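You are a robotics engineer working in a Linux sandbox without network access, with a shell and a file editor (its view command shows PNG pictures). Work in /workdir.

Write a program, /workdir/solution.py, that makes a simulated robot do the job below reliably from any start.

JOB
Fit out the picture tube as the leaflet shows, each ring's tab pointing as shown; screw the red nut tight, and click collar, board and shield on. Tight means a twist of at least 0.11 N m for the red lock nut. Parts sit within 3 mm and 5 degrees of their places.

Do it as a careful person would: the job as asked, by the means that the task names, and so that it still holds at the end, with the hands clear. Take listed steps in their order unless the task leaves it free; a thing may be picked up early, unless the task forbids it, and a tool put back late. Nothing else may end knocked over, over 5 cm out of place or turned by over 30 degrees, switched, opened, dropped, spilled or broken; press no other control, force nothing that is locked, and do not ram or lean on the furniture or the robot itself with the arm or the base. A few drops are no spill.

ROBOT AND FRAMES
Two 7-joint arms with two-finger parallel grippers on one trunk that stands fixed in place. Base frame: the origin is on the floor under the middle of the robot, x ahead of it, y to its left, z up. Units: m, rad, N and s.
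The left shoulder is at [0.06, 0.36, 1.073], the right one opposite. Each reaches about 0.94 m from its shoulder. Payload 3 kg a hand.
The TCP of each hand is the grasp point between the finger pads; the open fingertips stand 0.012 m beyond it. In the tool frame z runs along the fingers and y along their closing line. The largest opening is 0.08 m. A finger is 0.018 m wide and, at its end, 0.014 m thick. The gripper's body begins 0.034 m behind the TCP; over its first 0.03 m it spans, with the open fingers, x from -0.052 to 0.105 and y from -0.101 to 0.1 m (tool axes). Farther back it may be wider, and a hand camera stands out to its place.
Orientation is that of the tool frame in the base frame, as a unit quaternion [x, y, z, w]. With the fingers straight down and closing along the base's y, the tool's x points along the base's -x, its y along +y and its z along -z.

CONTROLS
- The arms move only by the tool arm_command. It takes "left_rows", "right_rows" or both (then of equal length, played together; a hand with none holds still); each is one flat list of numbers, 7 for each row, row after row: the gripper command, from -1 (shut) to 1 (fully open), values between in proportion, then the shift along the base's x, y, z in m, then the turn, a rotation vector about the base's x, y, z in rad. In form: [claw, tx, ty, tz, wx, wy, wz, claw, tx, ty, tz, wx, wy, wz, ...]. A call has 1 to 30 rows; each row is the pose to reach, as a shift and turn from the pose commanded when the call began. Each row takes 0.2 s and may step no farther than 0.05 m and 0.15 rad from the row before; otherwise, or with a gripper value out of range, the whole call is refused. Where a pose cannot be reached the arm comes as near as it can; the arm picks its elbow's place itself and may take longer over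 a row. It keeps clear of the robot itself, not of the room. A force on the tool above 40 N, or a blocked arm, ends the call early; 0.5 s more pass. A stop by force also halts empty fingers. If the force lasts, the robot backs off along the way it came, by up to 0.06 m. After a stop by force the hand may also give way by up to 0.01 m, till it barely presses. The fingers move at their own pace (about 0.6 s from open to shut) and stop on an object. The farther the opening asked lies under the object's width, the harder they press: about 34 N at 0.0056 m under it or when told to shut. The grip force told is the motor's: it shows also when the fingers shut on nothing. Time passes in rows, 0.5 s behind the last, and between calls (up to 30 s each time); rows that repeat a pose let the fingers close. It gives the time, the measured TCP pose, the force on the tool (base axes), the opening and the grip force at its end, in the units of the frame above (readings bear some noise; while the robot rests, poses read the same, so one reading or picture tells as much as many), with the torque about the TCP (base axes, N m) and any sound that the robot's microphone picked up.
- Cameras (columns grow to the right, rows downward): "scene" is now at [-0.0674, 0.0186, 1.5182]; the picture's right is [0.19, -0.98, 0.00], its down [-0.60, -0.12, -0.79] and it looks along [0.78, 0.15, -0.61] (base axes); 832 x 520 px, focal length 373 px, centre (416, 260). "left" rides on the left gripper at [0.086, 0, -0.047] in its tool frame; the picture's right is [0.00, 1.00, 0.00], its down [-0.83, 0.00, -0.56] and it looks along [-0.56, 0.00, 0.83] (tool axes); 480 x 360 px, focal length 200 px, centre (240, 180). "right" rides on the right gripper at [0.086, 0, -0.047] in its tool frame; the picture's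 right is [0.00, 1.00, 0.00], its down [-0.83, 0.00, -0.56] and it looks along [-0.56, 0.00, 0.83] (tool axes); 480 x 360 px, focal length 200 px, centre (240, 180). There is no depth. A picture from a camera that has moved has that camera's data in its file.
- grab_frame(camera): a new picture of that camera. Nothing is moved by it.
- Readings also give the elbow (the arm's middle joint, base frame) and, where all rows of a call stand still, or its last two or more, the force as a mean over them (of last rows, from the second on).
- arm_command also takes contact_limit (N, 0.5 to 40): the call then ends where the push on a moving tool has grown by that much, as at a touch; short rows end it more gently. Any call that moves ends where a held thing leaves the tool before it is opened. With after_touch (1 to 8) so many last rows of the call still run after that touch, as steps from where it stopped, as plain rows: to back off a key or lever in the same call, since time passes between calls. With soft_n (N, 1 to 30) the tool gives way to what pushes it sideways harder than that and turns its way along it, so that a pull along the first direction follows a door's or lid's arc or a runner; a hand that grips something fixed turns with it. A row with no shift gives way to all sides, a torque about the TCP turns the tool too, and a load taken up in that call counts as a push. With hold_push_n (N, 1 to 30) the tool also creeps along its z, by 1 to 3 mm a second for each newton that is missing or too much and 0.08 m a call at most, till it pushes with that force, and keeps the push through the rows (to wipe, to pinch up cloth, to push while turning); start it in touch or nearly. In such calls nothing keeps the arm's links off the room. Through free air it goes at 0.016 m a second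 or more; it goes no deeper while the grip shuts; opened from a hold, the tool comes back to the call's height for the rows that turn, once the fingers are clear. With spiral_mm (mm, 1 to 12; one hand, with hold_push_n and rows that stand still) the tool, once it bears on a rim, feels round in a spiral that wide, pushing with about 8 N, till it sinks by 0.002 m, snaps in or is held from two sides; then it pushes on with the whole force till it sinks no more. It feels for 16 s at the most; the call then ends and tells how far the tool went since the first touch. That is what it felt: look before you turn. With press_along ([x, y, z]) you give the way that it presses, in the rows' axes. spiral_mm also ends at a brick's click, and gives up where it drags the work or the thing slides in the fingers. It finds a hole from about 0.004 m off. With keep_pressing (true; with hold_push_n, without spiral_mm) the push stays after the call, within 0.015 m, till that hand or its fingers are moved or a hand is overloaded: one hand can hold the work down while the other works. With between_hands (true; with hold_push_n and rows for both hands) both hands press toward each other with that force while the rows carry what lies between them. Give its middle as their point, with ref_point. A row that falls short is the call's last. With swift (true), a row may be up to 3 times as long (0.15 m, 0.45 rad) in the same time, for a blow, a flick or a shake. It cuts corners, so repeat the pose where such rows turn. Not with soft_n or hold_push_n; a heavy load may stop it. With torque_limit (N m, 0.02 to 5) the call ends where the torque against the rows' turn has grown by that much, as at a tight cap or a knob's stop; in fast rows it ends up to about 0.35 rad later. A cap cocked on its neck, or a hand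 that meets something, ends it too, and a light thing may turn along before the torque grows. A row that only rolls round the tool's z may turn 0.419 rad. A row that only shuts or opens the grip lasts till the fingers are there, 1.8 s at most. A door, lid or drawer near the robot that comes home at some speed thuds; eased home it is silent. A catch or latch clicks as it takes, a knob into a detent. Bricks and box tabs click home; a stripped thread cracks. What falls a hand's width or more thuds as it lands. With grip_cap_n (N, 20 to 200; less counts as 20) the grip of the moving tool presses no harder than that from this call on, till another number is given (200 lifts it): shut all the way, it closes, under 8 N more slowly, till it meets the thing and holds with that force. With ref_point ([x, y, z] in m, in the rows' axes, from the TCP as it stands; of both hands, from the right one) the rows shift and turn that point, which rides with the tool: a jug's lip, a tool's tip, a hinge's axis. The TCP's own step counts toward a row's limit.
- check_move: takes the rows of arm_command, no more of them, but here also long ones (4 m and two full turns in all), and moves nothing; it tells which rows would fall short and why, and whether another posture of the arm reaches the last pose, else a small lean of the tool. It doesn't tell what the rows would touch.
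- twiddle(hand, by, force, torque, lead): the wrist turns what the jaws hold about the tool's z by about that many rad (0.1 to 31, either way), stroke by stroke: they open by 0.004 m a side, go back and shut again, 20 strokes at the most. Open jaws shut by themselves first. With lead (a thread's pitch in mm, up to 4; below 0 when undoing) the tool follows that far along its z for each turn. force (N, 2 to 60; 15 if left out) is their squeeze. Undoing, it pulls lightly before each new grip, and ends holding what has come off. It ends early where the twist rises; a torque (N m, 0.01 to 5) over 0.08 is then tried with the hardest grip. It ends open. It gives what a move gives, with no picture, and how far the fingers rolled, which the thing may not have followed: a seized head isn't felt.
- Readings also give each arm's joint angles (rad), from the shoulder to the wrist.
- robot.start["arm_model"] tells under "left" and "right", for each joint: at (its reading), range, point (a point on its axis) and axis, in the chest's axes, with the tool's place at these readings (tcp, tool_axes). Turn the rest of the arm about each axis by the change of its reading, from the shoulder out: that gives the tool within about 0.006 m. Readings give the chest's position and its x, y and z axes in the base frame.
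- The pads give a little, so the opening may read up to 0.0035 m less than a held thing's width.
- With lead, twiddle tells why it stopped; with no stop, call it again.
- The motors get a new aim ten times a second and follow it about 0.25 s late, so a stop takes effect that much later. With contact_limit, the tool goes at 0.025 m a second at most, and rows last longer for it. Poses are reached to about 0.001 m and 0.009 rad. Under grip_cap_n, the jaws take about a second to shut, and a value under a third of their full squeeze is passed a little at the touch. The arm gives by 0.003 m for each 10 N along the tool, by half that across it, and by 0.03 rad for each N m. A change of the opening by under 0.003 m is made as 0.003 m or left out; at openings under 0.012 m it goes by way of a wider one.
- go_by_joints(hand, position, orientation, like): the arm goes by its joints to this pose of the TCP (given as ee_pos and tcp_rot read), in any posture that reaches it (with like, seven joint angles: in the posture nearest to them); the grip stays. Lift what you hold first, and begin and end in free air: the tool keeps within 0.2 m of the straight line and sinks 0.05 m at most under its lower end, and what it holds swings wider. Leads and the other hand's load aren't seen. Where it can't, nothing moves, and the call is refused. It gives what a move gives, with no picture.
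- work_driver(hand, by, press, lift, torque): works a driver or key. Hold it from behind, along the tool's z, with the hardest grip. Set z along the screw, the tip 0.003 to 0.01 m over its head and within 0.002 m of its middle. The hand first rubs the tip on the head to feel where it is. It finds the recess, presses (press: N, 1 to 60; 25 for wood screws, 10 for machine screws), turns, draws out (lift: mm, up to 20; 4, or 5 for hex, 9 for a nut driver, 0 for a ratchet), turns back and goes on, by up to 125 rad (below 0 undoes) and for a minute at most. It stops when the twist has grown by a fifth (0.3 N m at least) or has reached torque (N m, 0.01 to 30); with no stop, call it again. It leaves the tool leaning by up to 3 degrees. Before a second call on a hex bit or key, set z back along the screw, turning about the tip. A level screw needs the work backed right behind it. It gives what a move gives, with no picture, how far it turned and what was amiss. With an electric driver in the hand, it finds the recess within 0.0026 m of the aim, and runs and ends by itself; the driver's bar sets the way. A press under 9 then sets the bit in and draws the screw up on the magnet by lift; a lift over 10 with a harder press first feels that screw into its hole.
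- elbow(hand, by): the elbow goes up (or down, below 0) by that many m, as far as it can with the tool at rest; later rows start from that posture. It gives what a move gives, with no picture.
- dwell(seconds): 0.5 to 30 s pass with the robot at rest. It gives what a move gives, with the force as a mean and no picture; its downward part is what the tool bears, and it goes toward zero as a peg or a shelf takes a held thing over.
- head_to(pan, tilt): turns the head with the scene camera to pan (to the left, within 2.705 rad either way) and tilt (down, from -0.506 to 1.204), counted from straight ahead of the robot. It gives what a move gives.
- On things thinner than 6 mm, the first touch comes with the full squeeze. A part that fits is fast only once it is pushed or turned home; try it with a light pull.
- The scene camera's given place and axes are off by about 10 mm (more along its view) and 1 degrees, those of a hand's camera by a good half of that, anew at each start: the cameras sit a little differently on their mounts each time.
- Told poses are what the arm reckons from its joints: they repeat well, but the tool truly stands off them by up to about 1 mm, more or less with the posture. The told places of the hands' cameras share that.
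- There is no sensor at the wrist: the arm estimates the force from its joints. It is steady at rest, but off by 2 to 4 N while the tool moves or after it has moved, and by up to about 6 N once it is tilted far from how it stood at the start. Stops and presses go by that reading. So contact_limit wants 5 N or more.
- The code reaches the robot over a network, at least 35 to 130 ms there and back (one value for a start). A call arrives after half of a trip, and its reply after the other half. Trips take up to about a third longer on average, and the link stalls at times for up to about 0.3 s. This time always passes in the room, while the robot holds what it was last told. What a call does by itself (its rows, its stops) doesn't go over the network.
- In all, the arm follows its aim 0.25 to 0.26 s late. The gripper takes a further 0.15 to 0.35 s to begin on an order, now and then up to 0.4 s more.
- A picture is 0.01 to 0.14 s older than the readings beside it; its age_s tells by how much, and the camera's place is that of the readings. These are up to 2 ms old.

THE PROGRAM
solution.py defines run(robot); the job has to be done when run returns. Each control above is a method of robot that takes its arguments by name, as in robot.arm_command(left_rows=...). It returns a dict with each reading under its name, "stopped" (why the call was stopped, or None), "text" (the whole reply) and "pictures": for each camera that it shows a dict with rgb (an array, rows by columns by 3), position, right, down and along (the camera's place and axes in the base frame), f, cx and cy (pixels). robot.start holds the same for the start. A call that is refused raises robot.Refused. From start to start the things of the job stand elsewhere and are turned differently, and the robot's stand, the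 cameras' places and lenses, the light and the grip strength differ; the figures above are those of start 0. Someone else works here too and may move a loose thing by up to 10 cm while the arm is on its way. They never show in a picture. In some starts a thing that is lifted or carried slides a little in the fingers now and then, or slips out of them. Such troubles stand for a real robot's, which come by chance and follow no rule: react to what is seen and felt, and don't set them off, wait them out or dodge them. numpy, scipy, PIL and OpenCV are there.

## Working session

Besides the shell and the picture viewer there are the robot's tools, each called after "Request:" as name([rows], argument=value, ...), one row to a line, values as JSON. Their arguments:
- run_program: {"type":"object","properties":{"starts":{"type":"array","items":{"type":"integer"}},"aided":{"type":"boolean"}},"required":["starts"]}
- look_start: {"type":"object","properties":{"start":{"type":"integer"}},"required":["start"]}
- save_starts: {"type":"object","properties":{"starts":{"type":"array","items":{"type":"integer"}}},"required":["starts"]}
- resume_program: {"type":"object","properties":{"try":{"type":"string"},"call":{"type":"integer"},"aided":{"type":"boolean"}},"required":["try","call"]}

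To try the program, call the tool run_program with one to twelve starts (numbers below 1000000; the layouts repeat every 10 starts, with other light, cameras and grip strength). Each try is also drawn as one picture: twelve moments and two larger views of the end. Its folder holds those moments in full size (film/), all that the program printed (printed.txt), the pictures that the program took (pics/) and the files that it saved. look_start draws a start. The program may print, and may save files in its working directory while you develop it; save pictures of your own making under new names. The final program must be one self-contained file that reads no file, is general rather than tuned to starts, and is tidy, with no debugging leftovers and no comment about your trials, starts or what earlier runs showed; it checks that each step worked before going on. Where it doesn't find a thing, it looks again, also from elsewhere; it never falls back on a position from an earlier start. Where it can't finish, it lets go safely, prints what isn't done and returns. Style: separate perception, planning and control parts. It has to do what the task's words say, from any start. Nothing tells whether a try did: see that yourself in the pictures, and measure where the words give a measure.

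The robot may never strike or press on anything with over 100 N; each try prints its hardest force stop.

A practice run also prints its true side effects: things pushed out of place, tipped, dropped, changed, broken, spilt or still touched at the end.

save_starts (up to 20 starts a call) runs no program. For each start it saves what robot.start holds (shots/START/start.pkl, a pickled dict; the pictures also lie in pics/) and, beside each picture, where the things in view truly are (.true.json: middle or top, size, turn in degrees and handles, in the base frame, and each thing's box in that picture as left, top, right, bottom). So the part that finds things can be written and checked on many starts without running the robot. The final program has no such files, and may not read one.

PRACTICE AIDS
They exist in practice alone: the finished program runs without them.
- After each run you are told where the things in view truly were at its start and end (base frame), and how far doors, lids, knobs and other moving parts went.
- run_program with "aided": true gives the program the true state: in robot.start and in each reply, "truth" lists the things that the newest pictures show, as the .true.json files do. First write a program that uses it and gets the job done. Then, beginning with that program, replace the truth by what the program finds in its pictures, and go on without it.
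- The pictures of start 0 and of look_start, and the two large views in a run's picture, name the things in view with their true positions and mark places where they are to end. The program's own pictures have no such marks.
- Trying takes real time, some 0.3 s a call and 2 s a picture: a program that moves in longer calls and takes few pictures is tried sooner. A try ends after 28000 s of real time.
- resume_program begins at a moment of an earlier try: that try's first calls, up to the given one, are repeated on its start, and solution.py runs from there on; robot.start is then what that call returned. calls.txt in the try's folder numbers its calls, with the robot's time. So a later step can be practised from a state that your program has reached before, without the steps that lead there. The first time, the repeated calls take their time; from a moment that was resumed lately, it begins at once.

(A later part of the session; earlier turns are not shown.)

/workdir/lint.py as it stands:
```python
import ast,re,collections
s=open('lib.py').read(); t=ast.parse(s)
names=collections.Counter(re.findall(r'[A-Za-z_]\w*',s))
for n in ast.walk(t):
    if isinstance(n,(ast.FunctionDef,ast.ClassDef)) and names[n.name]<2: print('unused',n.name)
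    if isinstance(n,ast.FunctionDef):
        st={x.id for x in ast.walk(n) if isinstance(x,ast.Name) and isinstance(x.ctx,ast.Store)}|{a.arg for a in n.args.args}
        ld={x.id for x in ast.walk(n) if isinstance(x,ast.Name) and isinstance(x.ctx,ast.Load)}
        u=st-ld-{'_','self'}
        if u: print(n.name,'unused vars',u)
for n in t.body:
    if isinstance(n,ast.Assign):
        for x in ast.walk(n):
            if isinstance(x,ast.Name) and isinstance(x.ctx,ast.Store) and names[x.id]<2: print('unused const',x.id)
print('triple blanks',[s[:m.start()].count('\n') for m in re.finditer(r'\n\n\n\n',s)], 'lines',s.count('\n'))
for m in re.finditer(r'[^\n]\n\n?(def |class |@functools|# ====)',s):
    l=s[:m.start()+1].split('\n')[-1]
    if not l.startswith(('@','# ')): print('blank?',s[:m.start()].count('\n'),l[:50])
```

Request:
resume_program(try="036_start92", call=110, aided=true)

```text
start 92: the program ran to its end; ended at 228 s after 17 calls; force stops 0; side effects: none; picture: runs/039_start92/film.png
truly, at the start (base frame, m): picture tube middle [0.729, 0.155, 0.968], turned -86.0 degrees; blue degaussing coil middle [0.71, 0.397, 0.865], turned -22.0 degrees; deflection yoke middle [0.636, 0.464, 0.905], turned -71.0 degrees; purple magnet ring middle [0.707, -0.04, 0.878], turned -100.0 degrees; white spacer middle [0.782, -0.052, 0.878], turned -100.0 degrees; green magnet ring middle [0.696, -0.105, 0.878], turned -100.0 degrees; white spacer middle [0.77, -0.118, 0.878], turned -100.0 degrees; yellow magnet ring middle [0.685, -0.171, 0.878], turned -100.0 degrees; white spacer middle [0.759, -0.184, 0.878], turned -100.0 degrees; red lock nut middle [0.748, -0.25, 0.88], turned -10.0 degrees; steel neck collar middle [0.681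, -0.238, 0.88], turned -10.0 degrees; brown neck board middle [0.893, 0.208, 0.871], turned -165.0 degrees; tin shield middle [0.595, 0.114, 0.867], turned 161.0 degrees; ring board middle [0.711, -0.142, 0.869], turned -100.0 degrees; small spray bottle trigger middle [0.72, 0.619, 1.04], turned to -0.0 degrees (shut 0.0, open 20.0); leaflet middle [0.936, -0.075, 0.993], turned -90.0 degrees
truly, at the end (base frame, m): picture tube middle [0.729, 0.155, 0.968], turned -86.0 degrees; blue degaussing coil middle [0.728, 0.156, 0.887], turned -86.0 degrees; deflection yoke middle [0.72, 0.397, 0.898], turned -70.0 degrees; purple magnet ring middle [0.707, -0.04, 0.878], turned -100.0 degrees; white spacer middle [0.782, -0.052, 0.878], turned -100.0 degrees; green magnet ring middle [0.696, -0.105, 0.878], turned -100.0 degrees; white spacer middle [0.77, -0.118, 0.878], turned -100.0 degrees; yellow magnet ring middle [0.685, -0.171, 0.878], turned -100.0 degrees; white spacer middle [0.759, -0.184, 0.878], turned -100.0 degrees; red lock nut middle [0.748, -0.25, 0.88], turned -10.0 degrees; steel neck collar middle [0.681, -0.238, 0.88], turned -10.0 degrees; brown neck board middle [0.99, 0.19, 0.871], turned -168.0 degrees; tin shield middle [0.595, 0.114, 0.867], turned 161.0 degrees
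truly, parts that move: small spray bottle trigger turns from 0 (shut) to 20 (open) degrees: -0 at the start, -0 to -0 on the way, -0 at the end
hover [([0.977, 0.185, 0.871], -166.0, 0)] [947.4 176.3 914.1] [ 2.1 -8.  -2.4]
over [([0.977, 0.185, 0.871], -166.0, 0)] [957.1 179.1 880.6] [ 0.5 -6.3 -1.6]
None
tipped [([0.978, 0.186, 0.877], -163.0, 36)] [955.9 179.  865.6] [-0.5 -4.8 -2.6]
dragged [([0.99, 0.19, 0.871], -168.0, 0)] [945.6 222.1 864.3] [  1.9 -10.1   1.3]
off [([0.99, 0.19, 0.871], -168.0, 0)] [945.  222.7 906.5] [ 0.5 -6.3 -3.2]
```

```bash
cd /workdir && ls && wc -l src/*.py && cat build.sh mk.sh && ./build.sh && python3 lint.py; diff -rq src src_bak_ctx9
```

```text
ba.py
base.py
base2.py
bg
build.sh
cal.pkl
cal004.pkl
colours.pkl
ctx.sh
dbg.py
dlog.py
drop.py
drops.py
ed.py
errs.py
exp.py
held.py
kin.py
lg.py
lib.py
lint.py
mk.sh
mkdrop.sh
mkres.py
off.py
pics
runs
shots
sim_parts.txt
sim_shift.txt
sim_tube.txt
slides.py
solution.py
src
src_bak_ctx8
src_bak_ctx9
start0
t.py
t_board.py
t_cal.py
t_drop.py
t_far.py
t_fing.py
t_full.py
t_held.py
t_plan.py
t_rest.py
t_sim.py
t_stand.py
t_survey.py
t_tab.py
t_table.py
t_top.py
t_tt.py
t_tube.py
t_why.py
t_yoke.py
tabsets.pkl
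tools.py
topv.py
tt.pkl
v
x.py
    32 src/00_head.py
   292 src/10_geometry.py
    91 src/20_parts.py
   263 src/30_camera.py
   207 src/32_fit.py
   308 src/34_search.py
    75 src/40_scene.py
   102 src/42_tracking.py
    88 src/50_kinematics.py
   171 src/52_grasps.py
   379 src/54_planner.py
   160 src/60_control.py
   516 src/70_job.py
  2684 total
#!/bin/bash
cd /workdir && cat src/*.py > lib.py && python3 -c "import lib"
#!/bin/bash
cd /workdir && ./build.sh && cat lib.py dbg.py > solution.py && python3 -c "import solution"
edges unused vars {'eye'}
triple blanks [] lines 2684
Files src/54_planner.py and src_bak_ctx9/54_planner.py differ
Files src/70_job.py and src_bak_ctx9/70_job.py differ
```

```bash
cd /workdir && cat src/70_job.py
```

```text
# ======================================================================================
# The job
# ======================================================================================

# Rounds of first views: the hand's turn outward, its lean, and how far ahead it goes.
FIRST_GLANCES = (((35, 25, 0.0), (0, 15, 0.06), (-35, 0, 0.03)),
                 ((-25, 25, 0.0), (15, 30, 0.04), (40, 0, 0.04)),
                 ((20, 10, -0.04), (0, 25, -0.02), (-20, 10, -0.04)))
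# Where the cameras look in a survey: a point of the table (before its back edge, left of its
# middle), the turn of the view from the arm's direction, and its pitch from straight down.
STATIONS = {"right": ((0.36, -0.46, -40, 9), (0.26, -0.40, 10, 34), (0.40, -0.30, 40, 5), (0.29, -0.18, -10, 24)),
            "left": ((0.22, -0.02, 10, 24), (0.38, 0.02, -40, 5), (0.20, 0.21, -10, 34), (0.37, 0.26, 45, 9))}
NUT_TORQUE = 0.22  # N m: twice what counts as tight, too little to drag the rings round


class Job:
    """Fits the parts one by one, and looks before and after each step."""

    def __init__(self, robot):
        self.link = Link(robot)
        self.arms = [Arm(self.link, hand) for hand in HANDS]
        self.calibration = Calibration()
        self.scene = self.planner = None

    # Getting about and looking

    def look(self, arm):
        view = arm.view()
        self.calibration.correct(view)
        return view

    def untwist(self, arm):
        joints = self.planner.untwisted(arm)
        if joints is not None:
            with contextlib.suppress(Failed):
                arm.take_posture(joints)

    def pass_to(self, arm, tool):
        """Takes an arm to a tool pose; an empty one goes in stages, between which its elbow is brought back up."""
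        way = self.planner.way(arm, tool)
        if arm.load is not None:
            arm.travel(way)
            return
        self.untwist(arm)
        for stage in np.array_split(np.array(way), len(way) // 15 + 1):
            arm.travel(stage)
            self.untwist(arm)

    def go(self, arm, tool):
        """Takes an arm to a tool pose, with the other one out of the way."""
        for other in self.arms:
            if other is not arm:
                self.park(other)
        self.pass_to(arm, tool)

    def park(self, arm):
        """Swings an arm back to its own side, and then draws it in."""
        if not arm.parked:
            rest = self.planner.rest_pose(arm)
            self.pass_to(arm, shifted(rest, (0.13, 0, 0)))
            arm.move(rest)
            arm.parked = True

    def look_at(self, arm, point, distance, turn, pitch):
        """A view of a point, in a list that is empty if the arm cannot get one."""
        tool = self.planner.viewpoint(arm, point, distance, arm.chain.bearing(point) + turn * DEG, pitch * DEG)
        if tool is None:
            return []
        try:
            self.go(arm, tool)
        except Failed:
            return []
        return [self.look(arm)]

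    def nearest_arm(self, point):
        return min(self.arms, key=lambda arm: norm(point - arm.chain.shoulder))

    def tour(self, turn=0):
        """Views of the whole table."""
        table, views = self.scene.table, []
        for arm in self.arms[::-1]:
            for before, left, bearing, pitch in STATIONS[arm.hand]:
                point = apply(table.frame, np.array([table.half[0] - before, left, 0]))
                views += self.look_at(arm, point, 0.39, bearing + turn, pitch)
        return views

    def get_bearings(self):
        """Turns the hands about where they are till the cameras have shown the table; returns it."""
        calibration, starts = self.calibration, []
        for arm in self.arms:
            calibration.add(arm.view(self.link.robot.start["pictures"][arm.hand]))
            outward = (arm.aim[:3, 3] - arm.chain.shoulder) * [1, 1, 0]
            starts.append(arm.aim[:3, 3] + 0.015 * UP - max(norm(outward) - 0.52, 0) * unit(outward))
        for glances in FIRST_GLANCES:
            for arm, start, side in zip(self.arms, starts, (1, -1)):
                for turn, lean, ahead in glances:
                    with contextlib.suppress(Failed):
                        arm.move(tool_pose(start + (ahead, 0, 0), side * turn * DEG, (0, lean * DEG)))
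                        calibration.add(arm.view())
            table = calibration.solve() and find_table(calibration.views, calibration.points)
            if table:
                return table
        raise Failed("the table does not show in the pictures")

    def survey(self):
        """Finds how the cameras sit, the table, and all that is on it."""
        calibration = self.calibration
        self.scene = Scene(self.get_bearings())
        self.planner = Planner(self.scene, self.arms)
        for turn in (0, 25, -25):
            for view in self.tour(turn):
                calibration.add(view)
            calibration.solve()
            self.scene.table = find_table(calibration.views, calibration.points) or self.scene.table
            find_things(self.scene, self.scene.things, calibration.views, self.scene.table)
            if not any(thing.lost for thing in self.scene.things):
                break
        if self.scene.tube.lost:
            raise Failed("the tube was not found")
        bodies = self.scene.others()
        leaflet = find_leaflet(calibration.views, calibration.points, self.scene.table, bodies)
        self.scene.fixtures = [leaflet] if leaflet else []
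        self.scene.clutter = Clutter(calibration.views, self.scene.table, bodies + self.scene.fixtures)

    def find(self, thing):
        """Looks for a lost thing: on the tube and round its last place first, then all over the table.

        At times the first two are passed over, lest something there be taken for it again and again.
        Returns whether it has turned up in its seat.
        """
        scene, near_neck = self.scene, False
        thing.searches += 1
        if thing.frame is not None:
            place = thing.frame[:3, 3]
            arm, area = self.nearest_arm(place), scene.table.around(place, 0.16)
            near_neck = thing.seat is not None and norm((place - scene.tube.frame[:3, 3])[:2]) < 0.05
            if near_neck and not thing.misses and self.inspect(arm, thing):
                return True
            if thing.lost and thing.searches % 3:
                middle = apply(area.frame, UP * thing.kind.height / 2)  # the hand stays over it, wherever it is
                review(scene, [view for turn, pitch in ((-35, 15), (35, 25))
                               for view in self.look_at(arm, middle, 0.3, turn, pitch)], area)
        for turn in (0, 30, -30):
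            if thing.lost:
                review(scene, self.tour(turn), scene.table)
        if thing.lost and thing.seat is not None and self.inspect(self.nearest_arm(scene.tube.frame[:3, 3]), thing):
            return True
        if thing.lost:
            raise Missing(f"the {thing.kind.name} was not found")
        return False

    def gauge_tube(self):
        """Measures the tube closely from three sides."""
        top = apply(self.scene.tube.frame, 0.17 * UP)
        for _ in range(2):
            if self.scene.tube.lost:
                self.find(self.scene.tube)
            views = [view for turn in (60, 0, -60) for view in self.look_at(self.nearest_arm(top), top, 0.19, turn, 34)]
            track_tube(self.scene, views, 3 * MM)
            if not self.scene.tube.lost:
                self.scene.table.frame[2, 3] = self.scene.tube.frame[2, 3]
                return
        raise Failed("the tube does not show where it stood")

    # Taking and setting down

    def hover(self, arm, part, target, opening):
        """Goes to just over the tool pose `target`, and measures the part from two sides on the way."""
        arm.opening, views = opening, []
        for tool in self.planner.glances(arm, target, opening):
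            self.go(arm, tool)
            views.append(self.look(arm))
        confirm(self.scene, part, views)

    def approach(self, part, plan_for):
        """Hovers over a part till the pictures bear out the plan that `plan_for` makes; returns that plan."""
        plan, target = None, None
        for _ in range(6):
            if part.lost:
                self.find(part)
            if plan is None or not self.planner.still_good(part, plan):
                plan = plan_for(part)
            if plan is None:
                return None
            wanted = plan.start(self.planner.resting(part))
            if target is not None and close(wanted, target, 12 * MM, 20 * DEG) and not plan.arm.parked:
                return plan
            target = wanted
            self.hover(plan.arm, part, target, plan.opening)
            if part.lost:
                plan = target = None
        raise Failed(f"the {part.kind.name} does not show clearly enough to be taken")

    def take(self, part, plan):
        """Grips a part from the hover over it, and lifts it."""
        arm, grasp, scene = plan.arm, plan.grasp, self.scene
        frame = self.planner.resting(part)
        target = plan.start(frame)
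        tips = apply(target, fingertips(arm.opening))
        room = (tips[:, 2] - scene.floor(tips)).min()
        arm.move(raised(target, 0.025))
        arm.settle(arm.aim)
        by_touch = room < 2.5 * MM
        part.misses.append(grasp)
        touched = arm.sink(target[2, 3], (room + 4 * MM) * by_touch)
        if touched and arm.height > target[2, 3] + 2.5 * MM:
            raise Failed(f"the fingers met something on the way to the {part.kind.name}")
        if touched and by_touch:
            frame = raised(frame, arm.height + room - target[2, 3])
            arm.move(raised(arm.aim, max(room, 0.5 * MM)))
        arm.set_fingers(0)
        if not -5 * MM < arm.gap - grasp.width < 2.5 * MM:
            part.lost = True
            arm.set_fingers(grasp.opening)
            raise Failed(f"the fingers did not close on the {part.kind.name}")
        arm.load, arm.taken_at, part.views = part, arm.aim, []
        arm.grip = squared(inverse(arm.tool) @ frame, grasp, part.kind)
        arm.move(raised(arm.aim, 0.012), 0.006)
        arm.move(raised(arm.aim, 0.035), 0.02)
        part.misses = []
        self.check_grip(arm, self.look(arm))

    def check_grip(self, arm, view):
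        grip = held_pose(self.scene, arm.load, arm.grip, view)
        if grip is not None:
            arm.grip = grip
        arm.load.frame = arm.tool @ arm.grip

    def let_go(self, arm):
        """Opens the fingers a little and lifts the hand off the part."""
        part = arm.load
        part.frame = arm.tool @ arm.grip
        arm.set_fingers(min(arm.gap + 12 * MM, 80 * MM))
        self.back_off(arm)

    def back_off(self, arm):
        arm.move(raised(arm.aim, 0.045), 0.015)

    def set_down(self, arm, goal):
        """Puts the held part down at a free spot."""
        part = arm.load
        self.go(arm, raised(goal, 0.03) @ inverse(arm.grip))
        self.check_grip(arm, self.look(arm))
        arm.move(raised(goal, 0.018) @ inverse(arm.grip))
        arm.sink(arm.aim[2, 3] - 0.018, 0.01)
        arm.move(raised(arm.aim, 0.3 * MM))
        self.let_go(arm)
        part.frame = placed_at(part.frame, np.r_[part.frame[:2, 3], goal[2, 3]])

    def drag(self, part, plan):
        """Slides a part under the shut fingertips, from the hover over it."""
        arm, start = plan.arm, plan.start(self.planner.resting(part))
        arm.move(raised(start, 0.02))
        arm.set_fingers(0)
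        if arm.sink(start[2, 3], 8 * MM) and arm.height < start[2, 3] + 6 * MM:
            site = apply(arm.aim @ inverse(plan.press), np.zeros(3))
            shares = np.linspace(0, 1, np.clip(int(norm(plan.shift) / (5 * MM)), 8, 25) + 1)
            arm.press(8, [plan.tool(site, share) for share in (0, 0, *shares, 1, 1)])
            part.frame = shifted(part.frame, plan.shift)
        part.lost, part.views = True, []
        self.back_off(arm)

    def carry_off(self, part, plan):
        if isinstance(plan, Drag):
            self.drag(part, plan)
        else:
            self.take(part, plan)
            self.set_down(plan.arm, plan.goal)

    def clear(self, part):
        """Takes away what lies on a part."""
        for _ in range(4):
            for other in self.scene.burdens(part)[:1]:
                plan = self.approach(other, lambda other: self.planner.shifting(other, part))
                if plan:
                    self.carry_off(other, plan)

    def bring_near(self, part):
        """Shifts a part till an arm can take it straight to its seat; returns that plan, with the arm over the part."""
        for _ in range(6):
            plan = self.approach(part, self.planner.next_move)
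            if plan is None:
                break
            if plan.fits:
                return plan
            self.carry_off(part, plan)
        part.lost = True
        raise Failed(f"the {part.kind.name} is out of reach")

    def lay_ready(self, part):
        """Brings a part within reach ahead of its turn."""
        if part.lost or not self.planner.fitting(part):
            self.bring_near(part)

    # Fitting

    def line_up(self, arm, turn):
        """Holds the part over its seat, turned by the pose `turn`; returns the tool pose at which to let go."""
        part, planner = arm.load, self.planner
        goal = self.scene.seat_of(part) @ turn
        height = planner.hover_height(part.kind, goal)
        self.go(arm, raised(goal, height) @ inverse(planner.carried(part, arm.grip)))
        view = self.look(arm)
        self.check_grip(arm, view)
        track_tube(self.scene, [view], 1 * MM)
        if self.scene.tube.lost:
            raise Failed("the tube does not show where it stood")
        goal, tool = self.scene.seat_of(part) @ turn, inverse(planner.carried(part, arm.grip))
        release = planner.release_pose(part.kind, goal, tool)
        if not planner.feasible(arm, release):
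            raise Failed(f"the {part.kind.name} sits badly in the fingers")
        arm.settle(raised(goal, height - 5 * MM) @ tool)
        return release

    def put_on(self, arm, release):
        """Lowers the held part over the neck, and pushes if it is to click; returns whether it went on."""
        kind, level = arm.load.kind, release[2, 3]

        def stuck():
            arm.sink(level, 0 if kind in THIN else 4 * MM)
            return kind is not COIL and arm.height > level + (YOKE_PLAY if kind is YOKE else 5 * MM)
        if stuck():
            arm.press(15 if kind in CLICKING else 8, spiral_mm=4)
            if kind not in CLICKING:
                return not stuck()
        if kind not in CLICKING:
            return True
        if not self.link.fast:
            arm.press(29)
        return self.link.fast or arm.height < level + 5 * MM

    def press_home(self, arm):
        """Lets go of a part that slides in the fingers instead of clicking, and pushes on its top."""
        part = arm.load
        part.frame = placed_at(arm.tool @ arm.grip, np.r_[(arm.tool @ arm.grip)[:2, 3], self.scene.seat_of(part)[2, 3]])
        yaw, lean = yaw_and_lean(arm.aim)
        top = part.frame[:3, 3] + UP * FLAT_TOPS.get(part.kind, part.kind.height)
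        tool = shifted(press_pose(yaw, np.round(lean, 1)), top)
        arm.set_fingers(arm.gap + 12 * MM)
        arm.settle(raised(tool, 0.012))
        arm.set_fingers(PAST_NECK if part.kind is COLLAR else 0)
        arm.sink(tool[2, 3], 4 * MM)
        arm.press(30)
        self.back_off(arm)

    def bring(self, part):
        """Takes a part from where it lies to its seat; returns the arm that did it."""
        self.clear(part)
        plan = self.bring_near(part)
        turn = upright((0, 0, 0), yaw_of(inverse(self.scene.seat_of(part)) @ plan.goal))
        self.take(part, plan)
        for _ in range(3):
            if self.put_on(plan.arm, self.line_up(plan.arm, turn)):
                if part.kind in CLICKING and not self.link.fast:
                    self.press_home(plan.arm)
                else:
                    self.let_go(plan.arm)
                return plan.arm
            self.back_off(plan.arm)
        raise Failed(f"the {part.kind.name} does not go on")

    def turn_tab(self, ring):
        """Sweeps the tab of a ring on the sleeve to its place, step by step; returns the arm that did it."""
        seat = self.scene.seat_of(ring)
        off = wrap(yaw_of(ring.frame) - yaw_of(seat))
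        for left in np.linspace(off, 0, int(abs(off) / (22 * DEG)) + 2)[1:]:
            arm, tool = self.planner.pinch(ring, seat @ upright((0, 0, 0), left))
            arm.opening = PINCH_OPENING
            self.go(arm, raised(tool, 0.05))
            arm.settle(raised(tool, 0.03))
            blocked = arm.sink(tool[2, 3])
            if not blocked:
                arm.set_fingers(0)
                arm.set_fingers(20 * MM)
            self.back_off(arm)
            if blocked:
                break
        return arm

    def centre(self, coil):
        """Slides the coil to the middle of the tube's base; returns the arm that did it."""
        plan = self.planner.centring(coil)
        plan.arm.opening = plan.opening
        self.go(plan.arm, raised(plan.start(coil.frame), 0.045))
        self.drag(coil, plan)
        return plan.arm

    def tighten(self, nut):
        """Screws the nut down the sleeve till it is tight; returns the arm that did it."""
        arm, tool = self.planner.wrench(nut)
        arm.opening = 52 * MM
        self.go(arm, raised(tool, 0.045))
        track_tube(self.scene, [self.look(arm)], 1 * MM)
        tool = placed_at(tool, np.r_[self.scene.tube.frame[:2, 3], tool[2, 3]])
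        arm.settle(raised(tool, 0.035))
        if arm.sink(tool[2, 3]):
            raise Failed("the fingers did not get round the nut")
        if not any(arm.twist(14, NUT_TORQUE) for _ in range(3)):
            raise Failed("the nut does not get tight")
        self.back_off(arm)
        return arm

    def inspect(self, arm, part):
        """Looks where a part has ended up on the tube; returns whether that is its place.

        At first it has to be well within what is allowed; after some mending, just within will do.
        """
        scene, seat, views = self.scene, part.seat, [self.look(arm)]
        if part.kind.period == np.pi and part.frame is not None and part.frame[:3, 0] @ scene.seat_of(part)[:3, 0] < 0:
            seat = seat @ upright((0, 0, 0), np.pi)
        limit = min(0.6 + 0.1 * part.inspections, 1.0)
        part.inspections += 1
        for turn in (-45, 45, None):
            goal = scene.tube.frame @ seat
            frame = fitted_pose(scene, part, goal, views)
            track_tube(scene, views, 1.5 * MM, [Body(part.kind, goal if frame is None else frame)])
            off = np.inf if frame is None or scene.tube.lost else misfit(part, frame, scene.tube.frame @ seat)
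            if turn is None or off < 0.8 * limit:
                break
            views += self.look_at(arm, goal[:3, 3], 0.12 + 1.5 * part.kind.radius, turn, 40)
        part.lost = frame is None
        if frame is not None:
            part.frame, part.views = frame, views
        return off < limit

    def work_on(self, part):
        """Fits a part, or mends how it sits; returns the arm that is over it afterwards."""
        height = self.scene.height_on_neck(part)
        if part.kind is COIL and height < 5 * MM:
            return self.centre(part)
        if part.kind in RINGS and height < DOWN:
            return self.turn_tab(part)
        if part.kind is SPACER and height < DOWN:
            return self.nearest_arm(part.frame[:3, 3])
        if part.kind is NUT:
            if height > 9 * MM and not self.link.fast:
                self.bring(part)
            return self.tighten(part)
        return self.bring(part)

    def attempt(self, part):
        """One try to get a part into its place."""
        if part.kind in CLICKING and self.link.fast:
            return
        if self.scene.tube.lost:
            self.gauge_tube()
        if part.lost and not self.link.fast and self.find(part) and part.kind not in (NUT, *CLICKING):
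            return
        arm = self.work_on(part)
        if part.kind in CLICKING and not self.link.fast:
            part.lost = True
            raise Failed(f"the {part.kind.name} does not click")
        if part.kind not in CLICKING and not self.inspect(arm, part):
            raise Failed(f"the {part.kind.name} is not in its place")

    def recover(self):
        """Frees the hands after a step that failed; a part that is caught on the neck is left there."""
        for arm in self.arms:
            if not arm.parked:
                caught = arm.follow(line(arm.aim, raised(arm.aim, 0.04), 0.004), contact_limit=15)
                if caught and arm.load is not None:
                    arm.load.frame = arm.tool @ arm.grip
                    if self.scene.height_on_neck(arm.load) < 0.03:
                        arm.load.lost = True
                        self.let_go(arm)
            if arm.load is not None:
                self.set_down(arm, self.planner.spot_for_load(arm))

    def persist(self, step, part, tries):
        """Tries a step till it works; returns the last trouble if it never does."""
        last = None
        for _ in range(tries):
            try:
                if last:
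                    self.recover()
                return step(part)
            except TROUBLES as trouble:
                last = trouble
                if isinstance(trouble, Missing):
                    break
        with contextlib.suppress(*TROUBLES):
            self.recover()
        return last

    def run(self):
        self.survey()
        self.gauge_tube()
        board = next(part for part in self.scene.parts if part.kind is BOARD)
        for part in self.scene.parts:
            self.link.fast = False
            trouble = self.persist(self.attempt, part, 8)
            if trouble:
                raise trouble
            self.scene.mount(part)
            if part.kind in (COIL, YOKE):  # while the neck is bare, the hands get past it more easily
                self.persist(self.lay_ready, board, 2)

    def withdraw(self):
        """Lets go of anything that is still held, once it is borne, and takes the hands away."""
        for arm in self.arms:
            with contextlib.suppress(*TROUBLES):
                if arm.load is not None:
                    arm.sink(self.scene.table.level)
                    self.let_go(arm)
                if self.planner:
                    self.park(arm)


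def run(robot):
    job = Job(robot)
    try:
        job.run()
    except TROUBLES as trouble:
        left = [part.kind for part in job.scene.loose] if job.scene else [kind for kind, _ in LEAFLET]
        print(f"Stopped: {trouble}. Not fitted: {', '.join(kind.name for kind in left)}.")
    job.withdraw()
```

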